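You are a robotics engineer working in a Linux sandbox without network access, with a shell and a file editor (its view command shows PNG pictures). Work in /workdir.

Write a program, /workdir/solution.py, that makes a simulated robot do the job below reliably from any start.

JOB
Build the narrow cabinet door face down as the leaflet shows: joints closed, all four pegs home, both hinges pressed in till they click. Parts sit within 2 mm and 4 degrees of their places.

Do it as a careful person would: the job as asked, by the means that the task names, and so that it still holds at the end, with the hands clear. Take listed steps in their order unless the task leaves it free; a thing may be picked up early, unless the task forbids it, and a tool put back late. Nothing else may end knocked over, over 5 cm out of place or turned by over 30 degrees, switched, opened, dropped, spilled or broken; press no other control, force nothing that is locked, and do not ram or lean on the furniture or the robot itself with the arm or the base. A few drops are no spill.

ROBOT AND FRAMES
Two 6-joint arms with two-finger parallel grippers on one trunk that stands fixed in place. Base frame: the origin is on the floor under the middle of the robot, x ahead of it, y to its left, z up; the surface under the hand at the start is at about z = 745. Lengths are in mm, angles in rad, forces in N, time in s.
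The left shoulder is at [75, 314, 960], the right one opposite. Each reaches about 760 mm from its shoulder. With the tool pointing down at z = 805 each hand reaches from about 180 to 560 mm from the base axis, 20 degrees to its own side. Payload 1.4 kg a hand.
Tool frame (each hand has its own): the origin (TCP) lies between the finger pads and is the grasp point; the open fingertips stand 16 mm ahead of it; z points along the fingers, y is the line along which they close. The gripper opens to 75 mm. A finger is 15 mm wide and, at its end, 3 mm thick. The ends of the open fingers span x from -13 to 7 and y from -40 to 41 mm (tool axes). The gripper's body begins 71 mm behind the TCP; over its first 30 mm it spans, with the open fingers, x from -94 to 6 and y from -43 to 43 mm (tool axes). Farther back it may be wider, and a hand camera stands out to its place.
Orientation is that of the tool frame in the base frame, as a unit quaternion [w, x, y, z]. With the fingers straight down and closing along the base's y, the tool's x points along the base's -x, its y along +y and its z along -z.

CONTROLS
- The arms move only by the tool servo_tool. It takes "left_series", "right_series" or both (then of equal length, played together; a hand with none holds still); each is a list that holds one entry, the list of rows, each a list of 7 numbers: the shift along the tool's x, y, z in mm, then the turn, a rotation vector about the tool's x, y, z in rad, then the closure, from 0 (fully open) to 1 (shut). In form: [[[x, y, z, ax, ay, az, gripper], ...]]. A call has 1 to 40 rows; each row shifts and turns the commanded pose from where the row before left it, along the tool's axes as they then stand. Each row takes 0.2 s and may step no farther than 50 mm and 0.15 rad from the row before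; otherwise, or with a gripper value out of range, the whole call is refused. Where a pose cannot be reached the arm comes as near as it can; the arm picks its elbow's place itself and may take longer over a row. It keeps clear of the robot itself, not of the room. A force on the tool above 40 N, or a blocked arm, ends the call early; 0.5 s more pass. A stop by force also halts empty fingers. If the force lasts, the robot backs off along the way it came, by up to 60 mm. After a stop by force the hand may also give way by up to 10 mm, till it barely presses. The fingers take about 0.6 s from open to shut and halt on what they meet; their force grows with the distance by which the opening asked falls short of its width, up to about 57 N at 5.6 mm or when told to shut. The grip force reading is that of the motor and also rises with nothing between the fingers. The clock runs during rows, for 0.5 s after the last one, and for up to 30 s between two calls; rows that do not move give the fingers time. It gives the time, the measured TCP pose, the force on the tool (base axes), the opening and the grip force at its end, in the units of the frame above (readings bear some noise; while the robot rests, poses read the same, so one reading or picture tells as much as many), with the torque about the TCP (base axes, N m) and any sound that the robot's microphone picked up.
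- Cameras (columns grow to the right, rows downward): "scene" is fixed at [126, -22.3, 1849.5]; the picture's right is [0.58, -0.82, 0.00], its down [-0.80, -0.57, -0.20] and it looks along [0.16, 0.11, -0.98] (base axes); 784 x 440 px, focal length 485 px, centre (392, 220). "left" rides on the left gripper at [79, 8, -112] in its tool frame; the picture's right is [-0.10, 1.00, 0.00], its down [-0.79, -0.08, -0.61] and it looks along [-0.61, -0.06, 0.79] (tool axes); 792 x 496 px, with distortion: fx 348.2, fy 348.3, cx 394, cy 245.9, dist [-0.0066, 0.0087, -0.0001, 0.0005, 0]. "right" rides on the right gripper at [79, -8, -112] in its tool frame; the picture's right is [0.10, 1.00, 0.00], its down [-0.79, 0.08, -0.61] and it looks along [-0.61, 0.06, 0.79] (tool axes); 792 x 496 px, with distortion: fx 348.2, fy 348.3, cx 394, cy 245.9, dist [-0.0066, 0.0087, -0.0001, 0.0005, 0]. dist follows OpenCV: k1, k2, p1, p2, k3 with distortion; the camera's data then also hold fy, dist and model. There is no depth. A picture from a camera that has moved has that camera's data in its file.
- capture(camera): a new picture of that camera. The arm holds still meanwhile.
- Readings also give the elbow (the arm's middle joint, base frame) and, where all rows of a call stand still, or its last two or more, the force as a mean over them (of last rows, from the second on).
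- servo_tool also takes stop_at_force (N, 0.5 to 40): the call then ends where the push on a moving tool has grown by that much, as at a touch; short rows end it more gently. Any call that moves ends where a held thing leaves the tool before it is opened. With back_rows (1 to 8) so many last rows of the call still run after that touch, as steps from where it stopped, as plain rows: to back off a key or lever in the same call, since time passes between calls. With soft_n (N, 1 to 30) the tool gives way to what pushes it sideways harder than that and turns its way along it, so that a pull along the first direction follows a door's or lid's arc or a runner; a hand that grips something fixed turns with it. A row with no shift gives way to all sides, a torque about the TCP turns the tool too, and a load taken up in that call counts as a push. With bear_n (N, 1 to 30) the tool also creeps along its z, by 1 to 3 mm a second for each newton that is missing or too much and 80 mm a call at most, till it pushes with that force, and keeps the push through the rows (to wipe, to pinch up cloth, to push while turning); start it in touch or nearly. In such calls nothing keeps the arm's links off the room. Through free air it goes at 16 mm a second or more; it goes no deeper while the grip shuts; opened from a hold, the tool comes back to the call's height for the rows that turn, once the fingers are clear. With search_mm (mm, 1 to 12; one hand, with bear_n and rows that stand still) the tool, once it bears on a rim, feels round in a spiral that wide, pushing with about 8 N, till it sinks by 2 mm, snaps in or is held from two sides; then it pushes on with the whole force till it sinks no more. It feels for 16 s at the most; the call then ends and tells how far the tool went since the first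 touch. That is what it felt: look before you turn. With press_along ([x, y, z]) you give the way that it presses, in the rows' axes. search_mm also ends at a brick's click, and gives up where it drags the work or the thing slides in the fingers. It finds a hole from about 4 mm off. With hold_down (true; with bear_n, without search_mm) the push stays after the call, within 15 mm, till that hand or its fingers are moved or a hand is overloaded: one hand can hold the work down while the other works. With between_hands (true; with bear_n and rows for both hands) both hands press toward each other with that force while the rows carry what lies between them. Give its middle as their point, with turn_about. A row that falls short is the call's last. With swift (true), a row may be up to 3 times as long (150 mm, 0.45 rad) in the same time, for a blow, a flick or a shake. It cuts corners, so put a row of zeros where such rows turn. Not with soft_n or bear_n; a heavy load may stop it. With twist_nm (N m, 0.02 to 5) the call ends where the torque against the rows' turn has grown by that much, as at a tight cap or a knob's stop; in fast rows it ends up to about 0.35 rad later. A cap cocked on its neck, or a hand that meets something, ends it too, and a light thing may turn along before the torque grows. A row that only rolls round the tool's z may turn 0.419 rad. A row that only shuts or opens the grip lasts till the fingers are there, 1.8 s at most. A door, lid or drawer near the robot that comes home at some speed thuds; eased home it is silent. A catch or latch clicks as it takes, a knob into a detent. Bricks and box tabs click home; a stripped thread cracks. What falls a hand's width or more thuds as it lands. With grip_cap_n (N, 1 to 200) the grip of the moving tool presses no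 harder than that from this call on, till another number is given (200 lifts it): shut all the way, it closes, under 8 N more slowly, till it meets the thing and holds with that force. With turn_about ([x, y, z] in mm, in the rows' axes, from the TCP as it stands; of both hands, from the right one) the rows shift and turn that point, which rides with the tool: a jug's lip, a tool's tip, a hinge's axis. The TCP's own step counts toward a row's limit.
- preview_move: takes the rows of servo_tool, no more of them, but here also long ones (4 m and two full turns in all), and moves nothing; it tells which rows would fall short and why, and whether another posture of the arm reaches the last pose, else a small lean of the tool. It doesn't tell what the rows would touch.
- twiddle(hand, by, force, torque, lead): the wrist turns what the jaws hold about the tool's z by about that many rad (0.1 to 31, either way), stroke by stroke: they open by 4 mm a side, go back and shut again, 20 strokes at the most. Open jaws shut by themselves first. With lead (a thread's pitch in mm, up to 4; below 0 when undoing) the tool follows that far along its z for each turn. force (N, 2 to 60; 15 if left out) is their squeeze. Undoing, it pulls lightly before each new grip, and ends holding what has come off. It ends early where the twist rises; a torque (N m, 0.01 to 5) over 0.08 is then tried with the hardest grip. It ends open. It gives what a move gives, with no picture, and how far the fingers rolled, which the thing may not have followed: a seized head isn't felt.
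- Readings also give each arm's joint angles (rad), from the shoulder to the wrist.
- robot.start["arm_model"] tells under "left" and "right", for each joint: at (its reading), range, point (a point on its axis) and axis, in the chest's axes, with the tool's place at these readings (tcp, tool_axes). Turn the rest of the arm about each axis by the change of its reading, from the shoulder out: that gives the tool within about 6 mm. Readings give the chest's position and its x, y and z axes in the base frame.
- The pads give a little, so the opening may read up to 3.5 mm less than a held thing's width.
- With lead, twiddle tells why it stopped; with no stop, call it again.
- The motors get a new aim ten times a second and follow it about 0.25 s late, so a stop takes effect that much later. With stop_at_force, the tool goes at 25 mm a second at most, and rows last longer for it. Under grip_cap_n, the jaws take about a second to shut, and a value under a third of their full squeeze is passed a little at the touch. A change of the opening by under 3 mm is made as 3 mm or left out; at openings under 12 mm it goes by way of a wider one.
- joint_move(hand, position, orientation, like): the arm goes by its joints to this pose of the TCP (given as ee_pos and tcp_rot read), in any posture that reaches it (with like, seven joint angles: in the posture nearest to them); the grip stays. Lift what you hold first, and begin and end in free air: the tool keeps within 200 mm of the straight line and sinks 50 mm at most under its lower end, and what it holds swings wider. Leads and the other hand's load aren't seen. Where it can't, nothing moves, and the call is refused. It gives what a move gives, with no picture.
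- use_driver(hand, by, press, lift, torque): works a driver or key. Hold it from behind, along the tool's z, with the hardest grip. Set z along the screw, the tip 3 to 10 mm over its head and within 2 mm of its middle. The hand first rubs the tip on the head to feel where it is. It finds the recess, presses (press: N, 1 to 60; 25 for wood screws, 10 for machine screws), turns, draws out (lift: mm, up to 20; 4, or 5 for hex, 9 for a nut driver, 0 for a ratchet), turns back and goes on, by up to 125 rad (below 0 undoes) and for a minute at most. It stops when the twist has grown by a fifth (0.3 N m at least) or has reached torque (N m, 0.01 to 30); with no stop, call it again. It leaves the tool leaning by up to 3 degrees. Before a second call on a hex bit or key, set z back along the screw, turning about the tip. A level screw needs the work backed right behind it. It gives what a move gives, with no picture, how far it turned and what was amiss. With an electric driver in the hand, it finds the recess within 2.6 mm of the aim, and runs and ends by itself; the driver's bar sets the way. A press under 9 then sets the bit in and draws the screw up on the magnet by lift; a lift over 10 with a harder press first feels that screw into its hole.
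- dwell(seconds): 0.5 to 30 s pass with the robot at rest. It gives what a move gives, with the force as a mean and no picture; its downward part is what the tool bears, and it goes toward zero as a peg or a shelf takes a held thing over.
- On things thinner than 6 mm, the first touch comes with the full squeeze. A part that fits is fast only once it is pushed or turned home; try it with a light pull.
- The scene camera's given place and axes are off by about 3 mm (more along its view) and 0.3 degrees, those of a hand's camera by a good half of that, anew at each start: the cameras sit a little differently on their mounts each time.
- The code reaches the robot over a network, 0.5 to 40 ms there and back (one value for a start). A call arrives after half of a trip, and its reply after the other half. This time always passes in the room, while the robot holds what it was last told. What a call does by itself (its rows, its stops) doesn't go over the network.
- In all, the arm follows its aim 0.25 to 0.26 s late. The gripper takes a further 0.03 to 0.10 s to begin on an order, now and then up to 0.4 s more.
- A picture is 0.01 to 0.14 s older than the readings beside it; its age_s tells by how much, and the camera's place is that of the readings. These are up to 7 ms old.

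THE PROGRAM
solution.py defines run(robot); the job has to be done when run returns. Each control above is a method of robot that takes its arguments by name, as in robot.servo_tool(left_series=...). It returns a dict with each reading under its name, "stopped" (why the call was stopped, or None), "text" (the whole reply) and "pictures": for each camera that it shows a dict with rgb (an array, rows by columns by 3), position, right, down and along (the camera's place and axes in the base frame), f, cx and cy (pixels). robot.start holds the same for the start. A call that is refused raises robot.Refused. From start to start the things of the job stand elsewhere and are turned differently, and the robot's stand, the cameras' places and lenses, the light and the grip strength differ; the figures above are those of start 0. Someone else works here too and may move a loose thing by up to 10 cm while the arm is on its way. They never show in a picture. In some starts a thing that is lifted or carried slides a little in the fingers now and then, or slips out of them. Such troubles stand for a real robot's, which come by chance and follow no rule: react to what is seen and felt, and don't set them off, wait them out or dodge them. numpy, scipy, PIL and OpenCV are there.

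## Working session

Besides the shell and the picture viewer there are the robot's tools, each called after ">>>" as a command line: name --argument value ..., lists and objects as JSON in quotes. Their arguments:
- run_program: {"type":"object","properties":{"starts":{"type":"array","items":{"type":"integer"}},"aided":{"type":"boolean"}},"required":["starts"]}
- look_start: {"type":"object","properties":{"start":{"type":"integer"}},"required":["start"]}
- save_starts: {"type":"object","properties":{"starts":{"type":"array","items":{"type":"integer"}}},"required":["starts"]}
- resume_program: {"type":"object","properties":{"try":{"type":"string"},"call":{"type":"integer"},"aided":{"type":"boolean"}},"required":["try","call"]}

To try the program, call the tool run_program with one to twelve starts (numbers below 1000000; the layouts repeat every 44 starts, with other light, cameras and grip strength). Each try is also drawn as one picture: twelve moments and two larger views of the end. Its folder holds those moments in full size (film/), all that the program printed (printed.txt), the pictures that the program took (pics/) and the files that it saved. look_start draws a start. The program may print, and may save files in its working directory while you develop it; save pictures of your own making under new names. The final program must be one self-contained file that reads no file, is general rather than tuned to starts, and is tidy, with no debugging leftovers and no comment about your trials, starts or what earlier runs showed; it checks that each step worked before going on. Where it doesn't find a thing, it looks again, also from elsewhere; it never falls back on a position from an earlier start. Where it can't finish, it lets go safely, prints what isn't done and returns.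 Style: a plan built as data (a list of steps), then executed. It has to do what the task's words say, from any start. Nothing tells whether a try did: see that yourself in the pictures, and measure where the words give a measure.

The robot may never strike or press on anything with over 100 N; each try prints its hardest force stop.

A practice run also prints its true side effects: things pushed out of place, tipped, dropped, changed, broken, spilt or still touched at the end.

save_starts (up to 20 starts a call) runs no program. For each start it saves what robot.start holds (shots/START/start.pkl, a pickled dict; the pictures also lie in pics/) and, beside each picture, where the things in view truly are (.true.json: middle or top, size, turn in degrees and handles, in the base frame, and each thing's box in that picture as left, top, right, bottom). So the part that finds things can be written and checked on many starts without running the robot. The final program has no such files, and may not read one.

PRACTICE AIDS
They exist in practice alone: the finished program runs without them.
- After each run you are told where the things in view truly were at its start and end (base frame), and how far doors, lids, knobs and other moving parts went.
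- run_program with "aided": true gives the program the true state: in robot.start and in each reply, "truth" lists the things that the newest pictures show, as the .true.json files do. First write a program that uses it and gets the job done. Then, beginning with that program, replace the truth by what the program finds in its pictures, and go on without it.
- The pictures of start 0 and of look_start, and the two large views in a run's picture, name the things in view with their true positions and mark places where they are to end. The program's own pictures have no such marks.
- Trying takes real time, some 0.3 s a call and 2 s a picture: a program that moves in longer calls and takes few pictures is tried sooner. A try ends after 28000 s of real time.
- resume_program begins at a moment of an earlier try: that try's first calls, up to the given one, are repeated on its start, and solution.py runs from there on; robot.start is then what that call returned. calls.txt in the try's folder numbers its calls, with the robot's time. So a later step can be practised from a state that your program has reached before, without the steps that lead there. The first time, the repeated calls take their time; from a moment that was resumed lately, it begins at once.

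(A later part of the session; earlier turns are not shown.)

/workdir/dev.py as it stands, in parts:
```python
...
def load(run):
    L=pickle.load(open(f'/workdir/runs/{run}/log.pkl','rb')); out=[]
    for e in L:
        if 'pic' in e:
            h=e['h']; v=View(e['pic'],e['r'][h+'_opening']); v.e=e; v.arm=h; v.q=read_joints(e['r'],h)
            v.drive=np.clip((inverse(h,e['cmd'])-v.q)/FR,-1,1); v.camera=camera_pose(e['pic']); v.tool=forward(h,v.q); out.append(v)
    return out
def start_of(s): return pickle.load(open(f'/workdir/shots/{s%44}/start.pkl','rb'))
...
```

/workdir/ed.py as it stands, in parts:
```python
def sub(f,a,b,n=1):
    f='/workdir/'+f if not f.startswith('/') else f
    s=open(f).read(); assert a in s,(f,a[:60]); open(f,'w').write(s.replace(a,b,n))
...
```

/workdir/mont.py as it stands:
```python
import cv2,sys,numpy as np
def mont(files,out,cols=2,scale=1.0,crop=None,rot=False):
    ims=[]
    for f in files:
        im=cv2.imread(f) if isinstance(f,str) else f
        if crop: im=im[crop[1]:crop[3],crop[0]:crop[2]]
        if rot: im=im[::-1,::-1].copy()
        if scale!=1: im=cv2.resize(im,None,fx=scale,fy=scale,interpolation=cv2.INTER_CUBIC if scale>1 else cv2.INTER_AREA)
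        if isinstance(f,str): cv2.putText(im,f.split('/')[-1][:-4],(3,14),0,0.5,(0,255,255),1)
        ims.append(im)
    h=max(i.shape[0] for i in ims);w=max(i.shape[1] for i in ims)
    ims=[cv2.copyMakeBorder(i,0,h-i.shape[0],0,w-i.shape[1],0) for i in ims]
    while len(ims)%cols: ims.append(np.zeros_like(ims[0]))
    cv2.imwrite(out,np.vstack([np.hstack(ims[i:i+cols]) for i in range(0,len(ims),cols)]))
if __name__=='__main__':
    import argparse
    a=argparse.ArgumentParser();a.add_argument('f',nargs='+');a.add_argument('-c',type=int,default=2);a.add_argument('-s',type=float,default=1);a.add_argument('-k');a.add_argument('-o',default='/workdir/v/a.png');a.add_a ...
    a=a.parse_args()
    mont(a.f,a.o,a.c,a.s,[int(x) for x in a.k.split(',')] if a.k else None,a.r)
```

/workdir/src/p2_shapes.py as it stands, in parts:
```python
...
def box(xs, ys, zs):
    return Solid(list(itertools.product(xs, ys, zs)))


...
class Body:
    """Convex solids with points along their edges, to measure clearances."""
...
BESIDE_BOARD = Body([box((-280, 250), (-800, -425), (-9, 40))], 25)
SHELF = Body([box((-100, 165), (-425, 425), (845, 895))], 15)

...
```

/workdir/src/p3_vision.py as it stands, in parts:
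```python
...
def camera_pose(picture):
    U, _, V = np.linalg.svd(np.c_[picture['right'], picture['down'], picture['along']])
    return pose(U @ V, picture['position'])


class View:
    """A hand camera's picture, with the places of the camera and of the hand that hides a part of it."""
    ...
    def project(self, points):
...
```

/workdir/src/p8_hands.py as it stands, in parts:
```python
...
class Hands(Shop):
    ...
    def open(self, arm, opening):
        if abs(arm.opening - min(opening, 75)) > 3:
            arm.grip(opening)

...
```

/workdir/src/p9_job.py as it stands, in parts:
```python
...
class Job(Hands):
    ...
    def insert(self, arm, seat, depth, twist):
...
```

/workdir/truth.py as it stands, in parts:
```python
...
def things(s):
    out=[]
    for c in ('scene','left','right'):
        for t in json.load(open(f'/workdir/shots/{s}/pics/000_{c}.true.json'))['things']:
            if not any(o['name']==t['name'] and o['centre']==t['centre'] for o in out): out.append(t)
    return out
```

```bash
cd /workdir; cat src/p8_hands.py
```

```text
from p7_parts import *
# ---------------------------------------------------------------- picking up, carrying and setting down

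SNUG, WIDE = 9, 22
CAREFUL = (0.7, 0.7, 0.7, 0.012, 0.012, 0.012)
GRASPED = variances(0.7, 0.7, 0.3, 0.004, 0.004, 0.008)
RELEASED = variances(1, 1, 0, 0, 0, 0.015)
SPARE_SPOTS = list(itertools.product((-90, -130, -170, -210), range(-300, 301, 60)))


class Hands(Shop):
    """Chooses grips and arms, and moves things from place to place, by way of spare spots where one grip won't do."""

    # ---- choosing

    def rough_costs(self, thing, places):
        """For each place, arm and grip: how awkward that is for the joints."""
        tools = np.array(places)[:, None] @ np.array([grip.T for grip in thing.grips])
        lowest = (tools[..., 2, :3] @ hand_body(0).corners.T).min(-1) + tools[..., 2, 3]
        floor = np.array([min(BOARD_Z, apply(T, thing.shape.corners)[:, 2].min()) for T in places])
        costs = []
        for arm in self.arms:
            q = np.array([self.chart.rough_joints(arm.hand, at(z=z) @ tools) for z in (0, 45)])
            room = np.nan_to_num(np.minimum(q - np.maximum(JOINT_LOW, (-9, -9, 0.45, -9, -9, -9)), JOINT_HIGH - q), nan=-1).min(0)
            cost = 2 * np.exp(-room / 0.15).sum(-1) + [grip.cost for grip in thing.grips]
            costs.append(np.where((room.min(-1) > 0.09) & (lowest > floor[:, None] + 0.5), cost, np.inf))
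        return np.concatenate(costs, 1)

    def crowding(self, thing, T, grip, spare=SNUG):
        """How near the open hand comes to other things on its way down to this grip, as a cost."""
        body, tool = hand_body(min(75, grip.width + spare)), T @ grip.T
        if self.room(body, tool, [(self.bench.T, GROUND)], 2) < 0.5:
            return np.inf
        others = self.clutter(thing)
        room = min(self.room(body, raised(tool, z), others, 12) for z in (0, 15, 35))
        return np.inf if room < 1.0 else 2 * (1 - room / 12) ** 2

    def spare_places(self, thing):
        """Where the thing may be let go on the board, each with the place in which it then comes to rest."""
        places = []
        for (rest, _), (x, y), yaw in itertools.product(thing.rests, SPARE_SPOTS, np.arange(0, 360, 30) * DEG):
            if thing.shape is PEG and (yaw or tilt_of(rest)):
                continue
            T = at(yaw=yaw) @ rest
            T[:2, 3] += (x, y) - apply(T, thing.shape.middle)[:2]
            if BOARD.distance(apply(T, thing.shape.corners) * (1, 1, 0) - (0, 0, 4.5)).max() < (15 if thing.shape.radius > 90 else -4):
                places.append((T, T))
                if thing.shape is HINGE and not tilt_of(rest):
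                    places.append((T @ at(x=-16) @ pose(ry(-15 * DEG)) @ at(x=16), T))
        return places

    def is_free(self, thing, T, room=12):
        return self.room(thing.shape, T, self.clutter(thing), room) >= room

    def choose(self, thing, goals, most):
        """The first move of the easiest way to any goal: arm, grip, and the goal or else a spare place.

        A goal is a list of places that the thing has to pass in one grip.
        """
        spare, count = self.spare_places(thing), len(thing.grips)
        drops = [self.bench.T @ drop for drop, _ in spare]
        rests = [self.bench.T @ rest for _, rest in spare]
        tables = {'start': ([[thing.T]], self.rough_costs(thing, [thing.T])),
                  'goal': ([[place.T for place in goal] for goal in goals],
                           np.array([self.rough_costs(thing, [place.T for place in goal]).max(0) for goal in goals])),
                  'drop': ([[T] for T in drops], self.rough_costs(thing, drops)),
                  'rest': ([[T] for T in rests], self.rough_costs(thing, rests))}
        start, goal, drop, rest = (costs for _, costs in tables.values())
        checked = set()
        for _ in range(1500):
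            held, links = [start[0]], []
            for _ in range(most):
                down = held[-1] + drop
                up = down.min(1)[:, None] + 4 + rest
                held.append(up.min(0))
                links.append((up.argmin(0), down.argmin(1)))
            totals = np.array(held)[:, None] + goal
            hops, g, k = np.unravel_index(totals.argmin(), totals.shape)
            if np.isinf(totals.min()):
                break
            way = [('goal', g, k)]
            for spots, grips in links[:hops][::-1]:
                way += [('rest', spots[k], k), ('drop', spots[k], grips[spots[k]])]
                k = grips[spots[k]]
            way.append(('start', 0, k))
            fresh = [entry for entry in way if entry not in checked]
            if not fresh:
                target = goals[g] if not hops else [Place(self.bench, T) for T in spare[way[-2][1]]]
                return self.arms[k // count], thing.grips[k % count], target, not hops
            for table, row, k in fresh:
                checked.add((table, row, k))
                places, costs = tables[table]
                if table == 'drop' and not self.is_free(thing, places[row][0]):
                    costs[row] = np.inf
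                    continue
                cost = max(self.crowding(thing, T, thing.grips[k % count]) for T in places[row])
                for twin in (k % count, k % count + count):
                    costs[row, twin] += cost
                    checked.add((table, row, twin))
        raise Setback('no grip takes the %s to its place' % thing.name)

    # ---- handling

    def lift_for(self, thing, tool):
        """How far the hand has to rise for its fingertips to be over the thing."""
        return apply(thing.T, thing.shape.corners)[:, 2].max() - apply(tool, FINGERTIP)[2]

    def reach(self, arm, T):
        q = arm.joints(T, 0.02)
        if q is None:
            raise Setback('the %s arm cannot reach that far' % arm.hand)
        self.travel(arm, q)

    def take(self, arm, thing, grip):
        spare = WIDE if self.crowding(thing, thing.T, grip, WIDE) < 1.2 else SNUG
        lift = self.lift_for(thing, thing.T @ grip.T)
        self.open(arm, grip.width + spare)
        self.reach(arm, raised(thing.T @ grip.T, lift + 22))
        for height in (lift + 5, 0):
            if thing not in self.look(arm, thing).seen:
                thing.missed = True
                raise Setback('the %s is not where it was' % thing.name)
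            arm.straight(raised(thing.T @ grip.T, height))
        if not arm.settle(thing.T @ grip.T, (1.2, 1.2, 0.8, 0.015, 0.015, 0.015), FINGERTIP) and \
                np.linalg.norm(arm.miss(thing.T @ grip.T, FINGERTIP)[:3]) > 3.5:
            raise Setback('the fingers do not get down to the %s' % thing.name)
        arm.grip(0)
        self.chart.loosen(thing, RELEASED)
        if not -5 < arm.opening - grip.width < 2.5:
            raise Setback('the fingers did not close on the %s' % thing.name)
        self.look(arm, thing)
        arm.load, arm.hold, thing.slack = thing, inv(arm.tool) @ thing.T, GRASPED * (1 if thing.shape.bright else 4)
        if not thing.joined:
            arm.straight(raised(arm.tool, 24))
            self.check_load(arm)

    def open(self, arm, opening):
        if abs(arm.opening - min(opening, 75)) > 3:
            arm.grip(opening)

    def check_load(self, arm, *wanted):
        view = self.look(arm, *wanted)
        if arm.opening < arm.load.grips[0].width - 5.5 or arm.load not in view.seen and arm.load.shape is not PEG:
            raise Setback('the %s is not safe in the hand' % arm.load.name)
        return view

    def tool_for(self, arm, place):
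        return place.T @ inv(arm.hold)

    def steer(self, arm, place, point, tolerance, way=UP, looks=3):
        """Brings a point of the load to its place, and looks again until the pictures agree."""
        for _ in range(looks):
            arm.settle(self.tool_for(arm, place), tolerance, apply(arm.hold, point), way)
            self.check_load(arm)
            if abs(arm.astray(self.tool_for(arm, place), tolerance, apply(arm.hold, point), way)[0]).max() < 1.3:
                return True
        return False

    def lower(self, arm, place, height=20):
        """Carries the load over its place and down to just above it."""
        self.reach(arm, self.tool_for(arm, place.moved(z=height)))
        self.check_load(arm)
        arm.straight(self.tool_for(arm, place.moved(z=3)))

    def let_go(self, arm, rest=None, spare=WIDE):
        """Opens the hand and lifts it clear; rest is where the load will settle, if not where it is."""
        thing, T = arm.load, arm.tool @ arm.hold
        if rest is None and thing.shape.bright:
            rest = at(*T[:2, 3], BOARD_Z, yaw_of(T))
        if rest is None:
            self.chart.put(thing, T, variances(1, 1, 2, 0.02, 0.02, 0.02))
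        else:
            self.chart.put(thing, rest, variances(2, 2, 0.1, 0.001, 0.001, 0.03))
        arm.load = None
        arm.grip(arm.opening + spare + 2)
        arm.straight(raised(arm.tool, self.lift_for(thing, arm.tool) + 15), free=False)
        return thing in self.look(arm, thing).seen

    def set_down(self, arm, drop, rest):
        thing = arm.load
        self.lower(arm, drop)
        arm.settle(self.tool_for(arm, drop.moved(z=2)), (2, 2, 1, 0.015, 0.015, 0.03), arm.hold[:3, 3])
        arm.straight(self.tool_for(arm, drop.moved(z=-0.5)), free=False)
        if not self.let_go(arm, rest.T, SNUG):
            thing.missed = True
            raise Setback('the %s did not stay where it was put' % thing.name)

    def fetch(self, thing, goals):
        """Gets the thing into a hand that can take it along one of the goals; returns the arm and that goal."""
        for _ in range(5):
            arm, grip, target, final = self.choose(thing, goals, 0 if thing.joined else 3)
            self.take(arm, thing, grip)
            if final:
                return arm, target
            self.set_down(arm, *target)
        raise Setback('the %s keeps coming to lie wrong' % thing.name)

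    def move_aside(self, thing, zone):
        """Sets the thing down on a spare spot outside a zone of the bench."""
        rests = [Place(self.bench, rest) for drop, rest in self.spare_places(thing) if drop is rest]
        goals = [[rest] for rest in rests if clearance(thing.shape, rest.offset, zone, np.eye(4), 12) >= 12 and self.is_free(thing, rest.T, 25)]
        arm, (rest,) = self.fetch(thing, goals)
        self.set_down(arm, rest, rest)

    def unload(self, arm):
        """Leaves what the hand holds where it rests, or else on the nearest free spot."""
        thing, here = arm.load, inv(self.bench.T) @ arm.tool @ arm.hold
        if thing.joined:
            return self.let_go(arm, spare=5)
        rest = min((rest for rest, _ in thing.rests), key=lambda rest: abs(rest[2, 2] - here[2, 2]))
        heading = np.arctan2(here[1, 2], here[0, 2]) if thing.shape is PEG and tilt_of(rest) else yaw_of(here)
        for x, y in sorted([tuple(here[:2, 3])] + SPARE_SPOTS, key=lambda spot: np.linalg.norm(spot - here[:2, 3])):
            place = Place(self.bench, at(x, y, 0, heading) @ rest)
            tool = self.tool_for(arm, place)
            if self.is_free(thing, place.T, 8) and arm.joints(tool) is not None and \
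                    self.room(hand_body(arm.opening + SNUG), tool, self.obstacles(), 1) > -1:
                return self.set_down(arm, place, place)
        raise Setback('no room to set the %s down' % thing.name)

    def free_hands(self):
        """After a setback: sets down what is held, notes what was lost, and lifts the hands clear."""
        for arm in self.arms:
            if arm.hand in self.parked:
                continue
            arm.ease(-UP, 0)
            if arm.load and arm.opening > arm.load.grips[0].width - 5.5:
                self.unload(arm)
            elif arm.load:
                lost, arm.load = arm.load, None
                lost.missed = True
            if arm.opening < 74 and arm.closure > 0.95:
                arm.grip(arm.opening + SNUG)
            above = raised(arm.tool, max(0, BOARD_Z + 85 - apply(arm.tool, FINGERTIP)[2]))
            if arm.joints(above, 0.01) is not None:
                arm.straight(above, free=False)

    # ---- pushing

    def shove(self, arm, tool, way, most, point, step=3.0, enough=0.4):
        """Moves along way toward the pose tool, pressing harder while it sticks; returns how far it stays short."""
        force, aside = 0.0, np.zeros(3)
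        for _ in range(60):
            miss = arm.miss(tool, point)[:3]
            short = miss @ way
            across = miss - short * way
            note('shove', short, force, (arm.miss(tool, point) * (1, 1, 1, 1000, 1000, 1000)).round(1), aside, arm.force)
            if short < enough or force > most:
                break
            astray = np.linalg.norm(across) > 1.3 and np.linalg.norm(aside) < 1.5
            aside = aside + 0.15 * across if astray else aside * (0.5 if across @ aside < np.linalg.norm(aside) else 1)
            ahead = 0 if astray else min(step, short + 0.5)
            arm.straight(at(*way * (ahead - short)) @ tool, force=way * force + aside, point=point, free=False, pace=8.0)
            gained = short - arm.miss(tool, point)[:3] @ way
            if not astray:
                force = force * 1.35 + 1.0 if gained < 0.3 * ahead else force * 0.6 if gained > 1.3 * ahead else force
        return short

    def push(self, start, distance, most, spread=70):
        """Pushes along a place's x with the backs of the spread fingers, whose tips begin at that place."""
        options = []
        for arm, pitch in itertools.product(self.arms, np.arange(-40, -14, 5) * DEG):
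            R = ry(pitch) @ DOWN
            offset = pose(R, -R @ (0, 0, 16))
            tools = [start.T @ at(x=x, z=z) @ offset for x, z in ((0, 30), (0, 0), (distance, 0))]
            joints = [arm.joints(T, 0.1) for T in tools]
            room = min(self.room(hand_body(spread), T, self.clutter(), 10) for T in tools[:2])
            if all(q is not None for q in joints) and room > 1.5:
                options.append((abs(pitch + 0.55) - room / 20 + np.exp(-(joints[2][2] - 0.5) / 0.3), arm, offset))
        if not options:
            raise Setback('no room to push')
        _, arm, offset = min(options, key=lambda option: option[0])
        self.open(arm, spread)
        self.reach(arm, raised(start.T @ offset, 30))
        self.look(arm)
        arm.straight(start.T @ offset)
        arm.settle(start.T @ offset, (1.5, 1.5, 1, 0.02, 0.02, 0.012), FINGERTIP)
        way = start.T[:3, 0]
        self.shove(arm, start.T @ at(x=distance) @ offset, way, most, FINGERTIP, 4.0)
        arm.ease(way, 3)
        arm.straight(at(*(-5 * way + 30 * UP)) @ arm.tool, free=False)
        return arm
```

```bash
cd /workdir; cat src/p9_job.py; cat devrun.py stub.py t_plan.py nt.sh off.py ed.py
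```

```text
from p8_hands import *
# ---------------------------------------------------------------- the job

DOOR_ZONE = Body([box((-185, 30), (-168, 168), (0, 80))], 10)


class Job(Hands):
    def __init__(self, robot):
        super().__init__(robot, door_parts())
        self.bored, self.plain, self.panel = self.things[:3]
        self.rails, self.hinges, self.pegs = self.things[3:5], self.things[5:7], self.things[7:]
        self.views = []

    def on_bench(self, x, y, z=10.0):
        return apply(self.bench.T, (x, y, z))

    def first_look(self, arm):
        """Looks for the bored stile from high above, before anything is known of the arm's errors."""
        side = SIDE[arm.hand]
        guesses = [at(x, y, BOARD_Z, yaw) for x in (440, 500, 560, 620) for y in (-80, 50, 180) for yaw in (-0.08, 0, 0.08)]
        for x, y, z, pitch in ((370, 40 + 90 * side, 940, -25), (340, 40 + 30 * side, 980, -12), (420, 40 + 150 * side, 970, -32)):
            self.travel(arm, inverse(arm.hand, pose(ry(pitch * DEG) @ DOWN, (x, y, z))))
            view = self.picture(arm)
            fit = locate(view, BORED_STILE, guesses, variances(60, 60, 40, 0.12, 0.12, 0.12), 90, (), 12)
            fit = refine(view, BORED_STILE, fit.T, fit.T, variances(60, 60, 40, 0.12, 0.12, 0.12), (), (12, 8, 5, 3, 2, 2))
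            if fit.score < 0.65 or fit.shown < 0.5:
                continue
            if not self.bored.known:
                self.chart.put(self.bored, at(*fit.T[:2, 3], BOARD_Z, yaw_of(fit.T)), FLAT + variances(60, 60, 0, 0, 0, 0))
                self.chart.tie(self.bench, self.bored, variances(1, 1, 0.05, 0.0003, 0.0003, 0.003))
                self.bored.known = self.bench.known = True
            self.chart.update(view, self.bored, fit)
            self.measure(view, self.bench)
            return
        raise Setback('the bored stile is not to be seen')

    def calibrate(self, hand):
        arm = self.arms[hand == 'left']
        side = SIDE[hand]
        self.first_look(arm)
        views = []
        for y, distance, toward in ((40, 300, (-0.5, -0.4, 0.8)), (100, 260, (-0.4, 0.5, 0.8)), (0, 240, (-0.8, 0.2, 0.55))):
            views.append(self.look_at(self.on_bench(0, y * side), distance, arms=[arm], toward=unit(np.array(toward) * (1, side, 1)), unlike=views))
        spots = {'left': ((-190, 120), (-190, 340), (0, 360)), 'right': ((-190, -130), (-190, -300), (-50, -290))}[hand]
        for x, y in spots:
            self.views.append(self.look_at(self.on_bench(x, y), 330, arms=[arm], toward=unit(np.array([-0.3, 0, 1.0]))))

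    def survey(self):
        for hand in ('right', 'left'):
            self.calibrate(hand)
        for peg, (x, y) in zip(self.pegs, PEG_STORE):
            self.chart.tie(peg, self.bench, variances(1, 1, 0.3, 0.01, 0.01, 0.001), at(x, y))
            peg.known = True
        for thing in [self.panel, self.plain] + self.rails + self.hinges:
            self.spot(self.views, thing)

    def refresh(self):
        for thing in self.things:
            if thing.missed or not thing.known:
                note('find', thing.name)
                self.find(thing)

    def in_door(self, T):
        return inv(self.bored.T) @ T

    def stir(self):
        """Allows for the door having been pushed, and its parts against each other."""
        parts = [self.bored] + [thing for thing in self.resting() if thing.joined]
        self.chart.jolt(parts, STIRRED)
        for thing in parts:
            self.chart.loosen(thing, STIRRED / 9)

    def report(self):
        note('door', *['%s %s %.1f;' % (t.name[:3], self.in_door(t.T)[:3, 3].round(1), yaw_of(self.in_door(t.T)) / DEG) for t in self.things if t.joined], 'stile', (inv(self.bench.T) @ self.bored.T)[:3, 3].round(1))

    def make_room(self, xs, ys, *but):
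        zone = Body([box(xs, ys, (0, 80))], 10)
        for thing in self.resting(self.bored, *but):
            if not thing.joined and clearance(thing.shape, thing.T, zone, self.bored.T, 1) < 0:
                self.move_aside(thing, DOOR_ZONE)

    def off(self, thing, seat):
        """How far a thing lies from its seat, along the door's axes."""
        return gap(seat.offset, self.in_door(thing.T))

    def rail_seat(self, side):
        return Place(self.bored, at(-50, 124 * side, 0, np.pi * (side < 0)))

    def rail_for(self, side):
        return min(self.rails, key=lambda rail: np.linalg.norm(self.off(rail, self.rail_seat(side))[:2]) + 1000 * (
            rail.joined and self.in_door(rail.T)[1, 3] * side < 0))

    def rail_home(self, side):
        return (abs(self.off(self.rail_for(side), self.rail_seat(side))) < (1.6, 1.5, 2, 0.05, 0.05, 0.035)).all()

    def fit_rail(self, side):
        rail, seat = self.rail_for(side), self.rail_seat(side)
        before, tip = seat.moved(-32, -2 * side), (52 * side, 0, 9.5)
        self.make_room((-145, -26), (80 * side, 168 * side), rail)
        views = []
        while rail.groove < 1.2 and not rail.joined and len(views) < 4:
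            side_on = rail.T[:3, 1] * (-1) ** len(views) * -np.sign(rail.T[0, 1] + 1e-9)
            views.append(self.inspect(rail, 170, side_on + UP, views))
        arm, _ = self.fetch(rail, [[before, seat]])
        if not rail.joined:
            self.lower(arm, before)
            self.steer(arm, before.moved(z=1.2), tip, (1.5, 0.7, 0.7, 0.012, 0.012, 0.01))
        point, (ahead, left) = apply(arm.hold, tip), self.bored.T[:3, :2].T
        rail.joined = True
        arm.straight(self.tool_for(arm, seat.moved(-25, -2 * side)), 3.0, free=False, pace=4.0)
        for outward in (0.7, 1.8, -0.5):
            self.shove(arm, self.tool_for(arm, seat.moved(-25, outward * side)), left * side, 1.5, point)
            self.shove(arm, self.tool_for(arm, seat.moved(7, 0.5 * outward * side)), ahead, 8, point)
            arm.ease(ahead)
            self.stir()
            self.check_load(arm)
            off = gap(seat.offset, self.in_door(arm.tool @ arm.hold))
            note('depth', off)
            if off[0] > -10:
                break
            arm.straight(self.tool_for(arm, seat.moved(-25, off[1])), free=False)
        self.let_go(arm)
        self.report()
        tell('rail', 'bored')

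    def panel_home(self):
        T = self.in_door(self.panel.T)
        return (abs(np.r_[T[:3, 3] - (-50, 0, 0), T[0, 1]]) < (2.5, 2.5, 2, 0.03)).all()

    def fit_panel(self):
        goals = [[Place(self.bored, at(x, 0, 0, yaw)) for x in (-110, -72)] for yaw in (0, np.pi)]
        self.make_room((-162, -26), (-112, 112), self.panel)
        arm, (before, inside) = self.fetch(self.panel, goals)
        if self.panel.joined:
            arm.straight(self.tool_for(arm, before.moved(z=0.5)), 4.0, free=False, pace=6.0)
        else:
            self.lower(arm, before)
        self.steer(arm, before.moved(z=1.2), (0, 0, 9), (1.5, 0.7, 0.7, 0.004, 0.012, 0.008))
        ahead = self.bored.T[:3, 0]
        arm.straight(self.tool_for(arm, before.moved(z=-0.5)), free=False)
        self.panel.joined = True
        self.shove(arm, self.tool_for(arm, inside.moved(z=-0.5)), ahead, 3, arm.hold[:3, 3], enough=2)
        arm.ease(ahead)
        self.stir()
        self.let_go(arm, spare=6)
        self.report()
        x = self.in_door(self.panel.T)[0, 3]
        arm = self.push(Place(self.bored, at(x - 29.5 - 10, 0, 4)), -50 - x + 12, 4)
        self.chart.put(self.panel, self.bored.T @ at(-50, 0, 0), variances(6, 2, 0.1, 0.001, 0.001, 0.02))
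        self.stir()
        self.look(arm, self.panel)
        self.report()
        tell('rail', 'bored', 'panel')

    def stile_home(self):
        return (abs(self.off(self.plain, Place(self.bored, at(-100, 0, 0, np.pi)))) < (1.6, 2, 2, 0.05, 0.05, 0.01)).all()

    def fit_stile(self):
        self.make_room((-182, -74), (-160, 160), self.plain)
        arm, _ = self.fetch(self.plain, [[Place(self.bored, at(x, 0, 0, np.pi)) for x in (-132, -116)]])
        tips = [apply(self.in_door(rail.T), (-52 * np.sign(self.in_door(rail.T)[0, 0]), 0, 0)) for rail in self.rails]
        note('tips', tips)
        seat = Place(self.bored, at(-100, np.mean(tips, 0)[1], 0, np.pi))
        before, inside = seat.moved(-32), seat.moved(-16)
        if self.plain.joined:
            arm.straight(self.tool_for(arm, before.moved(z=0.5)), 4.0, free=False, pace=6.0)
        else:
            self.lower(arm, before)
        self.steer(arm, before.moved(z=1.2), (0, 0, 9), (1.5, 0.4, 0.7, 0.005, 0.012, 0.005))
        ahead = self.bored.T[:3, 0]
        self.plain.joined = True
        for aside in (0, 1, -1, 2, -2):
            arm.settle(self.tool_for(arm, seat.moved(-30, aside, 0.3)), (1.5, 0.4, 0.8, 0.006, 0.015, 0.006), arm.hold[:3, 3], free=False)
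            self.shove(arm, self.tool_for(arm, inside.moved(y=aside, z=-0.3)), ahead, 4, arm.hold[:3, 3], enough=1)
            arm.ease(ahead)
            self.stir()
            self.check_load(arm)
            T = self.in_door(arm.tool @ arm.hold)
            note('depth', T[:3, 3], yaw_of(T) / DEG)
            self.report()
            if T[0, 3] > -119:
                break
        self.let_go(arm, spare=5)
        self.report()
        x = self.in_door(self.plain.T)[0, 3]
        arm = self.push(Place(self.bored, at(x - 26 - 12, 0, 4)), -100 - x + 18, 12)
        self.chart.put(self.plain, seat.T, variances(6, 2, 0.1, 0.001, 0.001, 0.02))
        self.stir()
        self.look(arm, self.plain)
        self.report()
        tell('rail', 'stile', 'panel')

    def peg_seat(self, stile, side):
        stile = self.plain if stile == 'plain' else self.bored
        return Place(stile, at(-12, 124 * side * (1 if stile is self.bored else -1), 3))

    def nearest(self, things, seat):
        """The one of several like things that is in the seat, or else the nearest loose one."""
        def distance(thing):
            away = np.linalg.norm((thing.T - seat.T)[:2, 3])
            return away + 1000 * (thing.joined and away > 8)
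        return min(things, key=distance)

    def peg_home(self, *hole):
        seat = self.peg_seat(*hole)
        T = inv(seat.T) @ self.nearest(self.pegs, seat).T
        return np.linalg.norm(T[:2, 3]) < 2 and T[2, 3] < 1.5 and tilt_of(T) < 0.06

    def fit_peg(self, *hole):
        seat = self.peg_seat(*hole)
        peg = self.nearest(self.pegs, seat)
        goals = [[Place(seat.base, seat.offset @ at(z=z, yaw=yaw * DEG)) for z in (20, 0)] for yaw in range(0, 360, 15)]
        arm, (_, seat) = self.fetch(peg, goals)
        self.insert(arm, seat, 16, 0.05)

    def hinge_seat(self, side):
        return Place(self.bored, at(3.5, 62 * side, 7))

    def hinge_home(self, side):
        seat = self.hinge_seat(side)
        return (abs(self.off(self.nearest(self.hinges, seat), seat)) < (2, 2, 1.2, 0.06, 0.06, 0.06)).all()

    def fit_hinge(self, side):
        seat = self.hinge_seat(side)
        arm, _ = self.fetch(self.nearest(self.hinges, seat), [[seat.moved(z=16), seat]])
        self.insert(arm, seat, 12, 0.012)

    def insert(self, arm, seat, depth, twist):
        thing = arm.load
        note('hold', arm.hand, arm.hold[:3, 3], rotvec(arm.tool[:3, :3] @ DOWN) / DEG)
        self.lower(arm, seat.moved(z=depth + 1), 16)
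        for attempt in range(4):
            fall = arm.fall(arm.hold[:3, 3])
            over = Place(seat.base, at(*(depth * UP - 3 * fall) @ seat.base.T[:3, :3]) @ seat.offset)
            ok = self.steer(arm, over, (0, 0, 0), (0.35, 0.35, 1.2, 0.02, 0.02, twist), fall)
            note('over', ok, gap(over.T, arm.tool @ arm.hold), arm.hold[:3, 3], np.sqrt(np.diag(thing.slack))[:3])
            arm.stoop(arm.load.T[2, 3] - seat.T[2, 3] - depth + 4, arm.hold[:3, 3])
            note('stooped', gap(seat.T, arm.tool @ arm.hold), arm.effort[1], arm.force)
            self.shove(arm, self.tool_for(arm, seat.moved(z=depth - 7)), -UP, 4, arm.hold[:3, 3], 2.5)
            arm.ease(-UP)
            self.check_load(arm)
            off = gap(seat.T, arm.tool @ arm.hold)
            note('touch', off, arm.hold[:3, 3])
            if off[2] < depth - 2.5:
                break
            arm.straight(raised(arm.tool, 3))
        else:
            raise Setback('the %s does not find its hole' % thing.name)
        thing.joined = True
        self.shove(arm, self.tool_for(arm, seat.moved(z=-2)), -UP, 4, arm.hold[:3, 3], 3.0)
        for force in (8, 12, 16, 20, 24, 28):
            arm.press(force, arm.hold[:3, 3])
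            note('press', force, gap(seat.T, arm.tool @ arm.hold), arm.force, arm.heard, arm.reply['text'][-150:] if 'lick' in arm.reply['text'] else '', list(arm.reply) if 'lick' in arm.reply['text'] else '')
            if 'lick' in arm.reply['text'] or thing.shape is PEG:
                break
        arm.ease(-UP)
        self.stir()
        self.check_load(arm)
        note('pressed', gap(seat.T, arm.tool @ arm.hold), arm.hold[:3, 3])
        self.let_go(arm, spare=SNUG)
        note('left', gap(seat.T, thing.T))
        tell(thing.name, 'stile')

    def carry_out(self, name, done, do, *args, tries=4):
        for _ in range(tries):
            try:
                self.refresh()
                if done(self, *args):
                    return True
                do(self, *args)
            except Setback as trouble:
                note('SETBACK %s: %s' % (name, trouble))
                self.free_hands()
        return done(self, *args)


PLAN = [('left rail', Job.rail_home, Job.fit_rail, 1),
        ('right rail', Job.rail_home, Job.fit_rail, -1),
        ('panel', Job.panel_home, Job.fit_panel),
        ('plain stile', Job.stile_home, Job.fit_stile),
        ('far left peg', Job.peg_home, Job.fit_peg, 'bored', 1),
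        ('far right peg', Job.peg_home, Job.fit_peg, 'bored', -1),
        ('near right peg', Job.peg_home, Job.fit_peg, 'plain', -1),
        ('near left peg', Job.peg_home, Job.fit_peg, 'plain', 1),
        ('left hinge', Job.hinge_home, Job.fit_hinge, 1),
        ('right hinge', Job.hinge_home, Job.fit_hinge, -1)]
"""dev harness: logs calls and views, saves checkpoints"""
import sys,pickle,time,os,traceback,copyreg,io
sys.path.insert(0,'/workdir/src')
import numpy as np
np.set_printoptions(precision=2,suppress=True,linewidth=200)
import p9_job as M
from p9_job import *
from dev import truth_pose
class Tap:
    def __init__(self,robot):
        self.r=robot; self.start=robot.start; self.Refused=robot.Refused; self.n=0; self.truth=robot.start.get('truth'); self.log=[]; self.pic=None; self.all={}; self.time=0
    def __getattr__(self,name):
        if name.startswith('__'): raise AttributeError(name)
        f=getattr(self.r,name)
        def call(**k):
            r=f(**k); self.n+=1
            if name=='capture':
                self.truth=r.get('truth'); self.pic=r['pictures'][k['camera']]
            else:
                self.time=r.get('time',self.time); self.log.append((self.n,name,{a:b for a,b in r.items() if a not in('pictures','truth')}))
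            return r
        return call
SHARED={k:v for k,v in vars(M).items() if isinstance(v,Body)}
class P(pickle.Pickler):
    def persistent_id(s,o):
        if isinstance(o,Tap): return 'tap'
        if isinstance(o,Body):
            for k,v in SHARED.items():
                if v is o: return k
class U(pickle.Unpickler):
    def persistent_load(s,k): return s.tap if k=='tap' else SHARED[k]
STATE={}
def hook(J,tap):
    shots=STATE.setdefault('shots',[]); STATE['J']=J; STATE['tap']=tap
    pic,look=type(J).picture,type(J).look
    def picture(self,arm):
        v=pic(self,arm); p=dict(tap.pic); p['rgb']=cv2.imencode('.png',p['rgb'])[1]
        v.shot=dict(n=tap.n,pic=p,truth=tap.truth,arm=v.arm,q=v.q,effort=v.effort,opening=arm.opening,camera=v.camera,tool=v.tool,things=[],wanted=[]); shots.append(v.shot); return v
    def look_(self,arm,*w):
        before={t:t.T for t in self.things}
        v=look(self,arm,*w); self.chart.aim(v)
        v.shot.update(camera=v.camera,tool=v.tool,wanted=[self.things.index(t) for t in w],things=[(t.name,(v.tool@arm.hold if t is arm.load else t.T),v.seen[t].score if t in v.seen else None,t is arm.load) for t in self.things+[self.bench] if t.known]); return v
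    type(J).picture=picture; type(J).look=look_
def save(name):
    J,tap=STATE['J'],STATE['tap']; views=J.views; J.views=[]
    with open(name+'.ckpt','wb') as f: P(f).dump((J,tap.n))
    J.views=views; note('ckpt',name,'call',tap.n)
def begin(robot,ckpt=None):
    tap=Tap(robot)
    if ckpt:
        u=U(open(ckpt,'rb')); u.tap=tap; J,tap.n=u.load()
        c=J.chart
        if len(c.errors['left'])==48:
            st=pickle.load(open(os.path.dirname(ckpt)+'/log.pkl','rb'))['start']
            drop=np.r_[c.slots['left'][42:],c.slots['right'][42:]]; keep=np.delete(np.arange(len(c.P)),drop); new={k:i for i,k in enumerate(keep)}
            c.P=c.P[np.ix_(keep,keep)]
            for h in SIDE:
                old=nudge(c.mount[h],c.errors[h][42:]); c.mount[h]=sight_mount(st,h); c.errors[h]=c.errors[h][:42]
                c.errors[h][FLANGE]=gap(np.eye(4),nudge(np.eye(4),c.errors[h][FLANGE])@old@inv(c.mount[h]))
            c.slots={k:np.array([new[i] for i in v if i in new]) for k,v in c.slots.items()}
            for a in J.arms: a.hold=np.eye(4)
        fresh=door_parts()
        for a,b in zip(J.things,fresh): a.grips,a.rests,a.least,a.weight=b.grips,b.rests,b.least,b.weight
    else: J=Job(tap)
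    hook(J,tap); return J,tap
def end():
    tap=STATE['tap']
    pickle.dump(dict(shots=STATE['shots'],start=dict(tap.start),log=tap.log),open('log.pkl','wb'))
    open('notes.txt','w').write('\n'.join(NOTES)+'\n')
NOTES=[]
def note(*a):
    NOTES.append('[%d] '%STATE['tap'].n+' '.join(('%.2f'%x if isinstance(x,float) else str(x)) for x in a))
import builtins; builtins.note=note
def truths():
    out={}
    for s in STATE['shots']:
        for t in s['truth'] or []: out[(t['name'],tuple(t['centre']))]=t
    return list(out.values())
def cheat(J):
    T=truths(); A=J.bored.T@inv([truth_pose(t) for t in T if 'bored' in t['name']][0])
    for key,ths in (('plain',[J.plain]),('panel',[J.panel]),('rail',J.rails),('hinge',J.hinges)):
        for th,t in zip(ths,[t for t in T if key in t['name']]):
            J.chart.put(th,A@truth_pose(t),variances(2,2,2,.05,.05,.03) if key=='hinge' else variances(2,2,.1,.001,.001,.02)); th.known=True
def survey(J):
    J.spot=lambda *a: None; J.survey(); del J.spot; cheat(J)
def tell(*keys):
    tap=STATE['tap']; note('TRUTH',*['%s %s y%d t%d;'%(t['name'].split()[-2][:5]+t['name'].split()[-1][:3],[int(c) for c in t['centre']],t['yaw']+90,t['tilt']) for t in tap.truth or [] if any(k in t['name'] for k in keys)])
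builtins.tell=tell
import sys; sys.path.insert(0,'/workdir')
from devrun import *
import cfg
def run(robot):
    J,tap=begin(robot,cfg.CKPT)
    try:
        if not cfg.CKPT:
            survey(J) if cfg.CHEAT else J.survey()
            save('s0')
        for k,step in enumerate(PLAN):
            if cfg.FIRST<=k<=cfg.LAST:
                note('STEP',step[0])
                if not J.carry_out(*step): note('FAILED',step[0]); break
                save('s%d'%(k+1))
    except Exception: note(traceback.format_exc())
    finally: end()
"""plans every layout with the true places, teleporting"""
import sys,time
from off import *
from truth import things
from dev import start_of
class R:
    def __init__(s,st): s.start=st
def setup(s):
    J=Job(R(start_of(s))); T=things(s); S=variances(1,1,1,.01,.01,.01)
    bench=[np.array(t['centre'])+(d,0,0) for t in T for k,d in (('layout',13),('bored',0),('leaflet',-150)) if k in t['name']][0]; B=at(bench[0],bench[1],754)
    J.chart.put(J.bench,B,S); J.bench.known=True; J.chart.put(J.bored,B@at(5),S); J.bored.known=True
    for key,ths in (('plain',[J.plain]),('panel',[J.panel]),('rail',J.rails),('hinge',J.hinges)):
        for th,t in zip(ths,[t for t in T if key in t['name']]): J.chart.put(th,truth_pose(t),S); th.known=True
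    for p,(x,y) in zip(J.pegs,PEG_STORE): J.chart.put(p,B@at(x,y),S); p.known=True
    return J
def go(J,th,goals,final=None):
    if not th.known: return '?'
    out=''
    for k in range(5):
        try: a,g,tg,fin=J.choose(th,goals,3)
        except Setback: out+='FAIL(%s t%d y%d)'%(J.in_door(th.T)[:2,3].round(),tilt_of(th.T)/DEG,yaw_of(th.T)/DEG); tg=goals[0]; break
        out+=a.hand[0]
        if fin: out+='%d'%(np.arccos(-(tg[-1].T@g.T)[2,2])/DEG); break
        th.T=tg[1].T
    th.T=(final or tg[-1]).T; th.joined=True; return out
for s in map(int,sys.argv[1:] if __name__=="__main__" else []):
    J=setup(s); t=time.process_time(); out=[]
    for side in (1,-1):
        seat=J.rail_seat(side); c=[r for r in J.rails if r.known and not r.joined]
        out.append(go(J,J.nearest(c,seat),[[seat.moved(-32,-2*side),seat]]) if c else '?')
    out.append(go(J,J.panel,[[Place(J.bored,at(x,0,0,yaw)) for x in (-110,-72)] for yaw in (0,np.pi)],Place(J.bored,at(-50))))
    out.append(go(J,J.plain,[[Place(J.bored,at(x,0,0,np.pi)) for x in (-132,-116)]],Place(J.bored,at(-100,0,0,np.pi)))); out.append('|')
    if not J.plain.known: J.chart.put(J.plain,J.bored.T@at(-100,0,0,np.pi),np.eye(6)); J.plain.known=True
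    for step in PLAN[4:8]:
        seat=J.peg_seat(*step[3:]); out.append(go(J,J.nearest(J.pegs,seat),[[Place(seat.base,seat.offset@at(z=z,yaw=yaw*DEG)) for z in (20,0)] for yaw in range(0,360,15)]))
    out.append('|')
    for side in (1,-1):
        seat=J.hinge_seat(side); c=[r for r in J.hinges if r.known and not r.joined]
        out.append(go(J,J.nearest(c,seat),[[seat.moved(z=16),seat]]) if c else '?')
    print(s,J.bench.T[:2,3],' '.join(out),'%.0fs'%(time.process_time()-t),flush=True)
#!/bin/bash
# notes without shove lines
for r in "$@"; do echo "== $r"; grep -v -e ' shove ' -e '^ *[~^]' -e 'ckpt' /workdir/runs/$r/notes.txt | grep -v '^  File "solution' | cut -c1-230 | tail -${N:-40}; done
from devrun import *
import devrun
class Dummy:
    start={}; Refused=Exception
def ck(path): return begin(Dummy(),'/workdir/runs/'+path+'.ckpt')[0]
def sub(f,a,b,n=1):
    f='/workdir/'+f if not f.startswith('/') else f
    s=open(f).read(); assert a in s,(f,a[:60]); open(f,'w').write(s.replace(a,b,n))
def between(f,a,b,new):
    f='/workdir/'+f if not f.startswith('/') else f
    s=open(f).read(); i=s.index(a); j=s.index(b,i+1) if b else len(s); open(f,'w').write(s[:i]+new+s[j:])
```

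```bash
cd /workdir; cat dev.py truth.py show.py; ls runs shots | tr '\n' ' '; ls runs/023_start1 runs/023_start1/pics; python3 - <<EOF
from truth import things
for t in things(0): print(t)
EOF
```

```text
import sys,pickle,os
sys.path.insert(0,'/workdir/src')
from p4_chart import *
from mont import mont
np.set_printoptions(precision=2,suppress=True,linewidth=190)
FR=np.array([.008,.028,.018,.016,.013,.015])
def load(run):
    L=pickle.load(open(f'/workdir/runs/{run}/log.pkl','rb')); out=[]
    for e in L:
        if 'pic' in e:
            h=e['h']; v=View(e['pic'],e['r'][h+'_opening']); v.e=e; v.arm=h; v.q=read_joints(e['r'],h)
            v.drive=np.clip((inverse(h,e['cmd'])-v.q)/FR,-1,1); v.camera=camera_pose(e['pic']); v.tool=forward(h,v.q); out.append(v)
    return out
def start_of(s): return pickle.load(open(f'/workdir/shots/{s%44}/start.pkl','rb'))
def truth_pose(t):
    if 'hinge' in t['name']:
        R=rz(np.radians(t['yaw']+90))@ry(-np.radians(t['tilt'])); return pose(R,np.array(t['centre'])-R@(-.3,0,36))
    return at(t['centre'][0],t['centre'][1],754,np.radians(t['yaw']+90))
def draw(view,items,scale=1,crop=None,gamma=0.8,flip=True):
    im=(255*(np.clip(view.colour[:,:,::-1],0,255)/255.)**gamma).astype(np.uint8)
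    x0=y0=0
    if crop is not None:
        x0,y0,x1,y1=[int(c) for c in crop]; im=cv2.copyMakeBorder(im,300,300,300,300,0)[y0+300:y1+300,x0+300:x1+300]
    im=cv2.resize(im,None,fx=scale,fy=scale,interpolation=cv2.INTER_CUBIC)
    for shape,T,col in items:
        idx,uv,n,sg,_=contour(view,shape,T)
        for u in (uv-(x0,y0)+0.5)*scale-0.5: cv2.circle(im,(int(u[0]*16),int(u[1]*16)),12,col,-1,cv2.LINE_AA,4)
    return im[::-1,::-1].copy() if flip else im
import json,pickle,numpy as np
def things(s):
    out=[]
    for c in ('scene','left','right'):
        for t in json.load(open(f'/workdir/shots/{s}/pics/000_{c}.true.json'))['things']:
            if not any(o['name']==t['name'] and o['centre']==t['centre'] for o in out): out.append(t)
    return out
"""show.py run n1 n2 ... [-s scale] [-c cols] [-k crop] [-p plain]: overlays of logged views"""
import sys,pickle,argparse
sys.path.insert(0,'/workdir/src')
from p9_job import *
from dev import draw,mont
SH={'bored stile':BORED_STILE,'plain stile':PLAIN_STILE,'panel':PANEL,'rail':RAIL,'hinge':HINGE,'peg':PEG,'bench':BENCH}
def shots(run): return pickle.load(open(f'/workdir/runs/{run}/log.pkl','rb'))['shots']
def view_of(s):
    p=dict(s['pic']); p['rgb']=cv2.imdecode(p['rgb'],1) if p['rgb'].ndim<3 else p['rgb']
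    v=View(p,s['opening']); v.camera,v.tool,v.arm,v.q,v.effort=s['camera'],s['tool'],s['arm'],s['q'],s.get('effort'); v.seen={}; v.load=[]; return v
if __name__=='__main__':
    a=argparse.ArgumentParser();a.add_argument('run');a.add_argument('n',nargs='*',type=int);a.add_argument('-c',type=int,default=2);a.add_argument('-s',type=float,default=1);a.add_argument('-k');a.add_argument('-p',action='store_true');a.add_argument('-l',nargs=2,type=int)
    a=a.parse_args(); S=shots(a.run)
    if not a.n:
        for s in S:
            if not a.l or a.l[0]<=s['n']<=a.l[1]: print(s['n'],s['arm'][0],' '.join('%s%s:%s'%('*'*h,n[:3],'%.2f'%sc if sc else '-') for n,T,sc,h in s['things'] if sc or h))
    else:
        ims=[]
        for n in a.n:
            s=min(S,key=lambda s:abs(s['n']-n)); v=view_of(s)
            im=draw(v,[] if a.p else [(SH[nm],T,(255,200,0) if h else (0,255,0) if sc else (0,0,255)) for nm,T,sc,h in s['things'] if nm!='bench' or sc],a.s,[int(x) for x in a.k.split(',')] if a.k else None)
            cv2.putText(im,str(s['n']),(3,16),0,0.6,(0,255,255),2); ims.append(im)
        mont(ims,'/workdir/v/a.png',min(a.c,len(ims)))
runs: 004_start5 005_start0 006_start0 006_start12 006_start27 007_start16 007_start31 007_start7 008_start0 009_start0 009_start12 010_start0 011_start0 012_start12 012_start13 012_start20 012_start25 012_start3 012_start30 012_start36 012_start40 012_start43 012_start9 013_start0 013_start36 014_start0 014_start48 015_start0 015_start25 016_start0 016_start25 017_start0 017_start25 018_start0 019_start0 020_start0 021_start0 022_start0 023_start1  shots: 0 1 10 11 12 13 14 15 16 17 18 19 2 20 21 22 23 24 25 26 27 28 29 3 30 31 32 33 34 35 36 37 38 39 4 40 41 42 43 5 6 7 8 9 runs/023_start1:
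calls.txt
film
film.png
log.pkl
notes.txt
pics
printed.txt
solution.py

runs/023_start1/pics:
000_left.json
000_left.png
000_right.json
000_right.png
000_scene.json
000_scene.png
002_right.json
002_right.png
{'name': 'bored stile', 'centre': [501.0, 46.0, 763.0], 'size': [300.0, 52.0, 19.0], 'yaw': -90.0, 'tilt': 0, 'foot_top_z': [754.0, 773.0], 'box': [404, 124, 524, 210]}
{'name': 'plain stile', 'centre': [367.0, 427.0, 763.0], 'size': [300.0, 52.0, 19.0], 'yaw': -6.0, 'tilt': 0, 'foot_top_z': [754.0, 773.0], 'box': [246, 72, 350, 177]}
{'name': 'door rail', 'centre': [266.0, -87.0, 763.0], 'size': [52.0, 104.0, 19.0], 'yaw': -81.0, 'tilt': 0, 'foot_top_z': [754.0, 773.0], 'box': [438, 263, 467, 307]}
{'name': 'door rail', 'centre': [310.0, -289.0, 763.0], 'size': [52.0, 104.0, 19.0], 'yaw': 90.0, 'tilt': 0, 'foot_top_z': [754.0, 773.0], 'box': [548, 297, 561, 327]}
{'name': 'raised door panel', 'centre': [455.0, -239.0, 760.0], 'size': [206.0, 59.0, 12.0], 'yaw': -90.0, 'tilt': 0, 'foot_top_z': [754.0, 766.0], 'box': [538, 226, 604, 292]}
{'name': 'walnut peg', 'centre': [451.0, 326.0, 772.0], 'size': [8.0, 8.0, 36.0], 'yaw': -90.0, 'tilt': 0, 'foot_top_z': [754.0, 790.0]}
{'name': 'walnut peg', 'centre': [451.0, 281.0, 772.0], 'size': [8.0, 8.0, 36.0], 'yaw': -90.0, 'tilt': 0, 'foot_top_z': [754.0, 790.0]}
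{'name': 'walnut peg', 'centre': [501.0, 326.0, 772.0], 'size': [8.0, 8.0, 36.0], 'yaw': -90.0, 'tilt': 0, 'foot_top_z': [754.0, 790.0]}
{'name': 'walnut peg', 'centre': [501.0, 281.0, 772.0], 'size': [8.0, 8.0, 36.0], 'yaw': -90.0, 'tilt': 0, 'foot_top_z': [754.0, 790.0]}
{'name': 'press-in hinge', 'centre': [290.0, 304.0, 790.0], 'size': [64.0, 36.0, 72.0], 'yaw': -90.0, 'tilt': 0, 'foot_top_z': [754.0, 826.0], 'box': [305, 164, 332, 191]}
{'name': 'press-in hinge', 'centre': [224.0, 250.0, 760.0], 'size': [64.0, 36.0, 72.0], 'yaw': -89.0, 'tilt': 117, 'foot_top_z': [728.0, 792.0], 'box': [311, 194, 341, 229]}
{'name': 'door layout board', 'centre': [488.0, 46.0, 756.0], 'size': [820.0, 535.0, 23.0], 'yaw': -90.0, 'tilt': 0, 'foot_top_z': [745.0, 768.0], 'box': [265, 2, 669, 355]}
{'name': 'cabinet door leaflet', 'centre': [651.0, 46.0, 887.0], 'size': [420.0, 193.0, 265.0], 'yaw': -90.0, 'tilt': 0, 'foot_top_z': [754.0, 1019.0], 'box': [403, 0, 640, 201]}
```

```bash
cd /workdir; python3 - <<EOF
from ed import sub
sub('src/p2_shapes.py',"SHELF = Body([box((-100, 165), (-425, 425), (845, 895))], 15)","SHELF = Body([box((-100, 165), (-425, 425), (800, 855))], 15)")
EOF
rm -f v/a.png; python3 - <<EOF
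import sys,json; sys.path.insert(0,'/workdir/src')
from p9_job import *
from dev import start_of,mont
def ov(pic,rgb,sc=1):
    v=View(dict(pic,rgb=rgb),75); v.camera=camera_pose(pic)
    im=cv2.resize(rgb[:,:,::-1].copy(),None,fx=sc,fy=sc)
    for a,b,_,_ in SHELF.solids[0].edges:
        P=np.linspace(a,b,100); P=P[(P-v.eye)@v.camera[:3,2]>30]
        for u in v.project(P): cv2.circle(im,(int(u[0]*sc),int(u[1]*sc)),1,(0,255,0),-1)
    return im
p=json.load(open('runs/023_start1/pics/002_right.json')); print(p.keys()); p=p.get('camera',p)
a=ov(p,cv2.imread('runs/023_start1/pics/002_right.png')[:,:,::-1])
s=start_of(1); b=ov(s['pictures']['scene'],s['pictures']['scene']['rgb'])
mont([a,b],'v/a.png',2)
EOF
```

```text
dict_keys(['position', 'right', 'down', 'along', 'f', 'cx', 'cy', 'fy', 'dist', 'model', 'age_s'])
```

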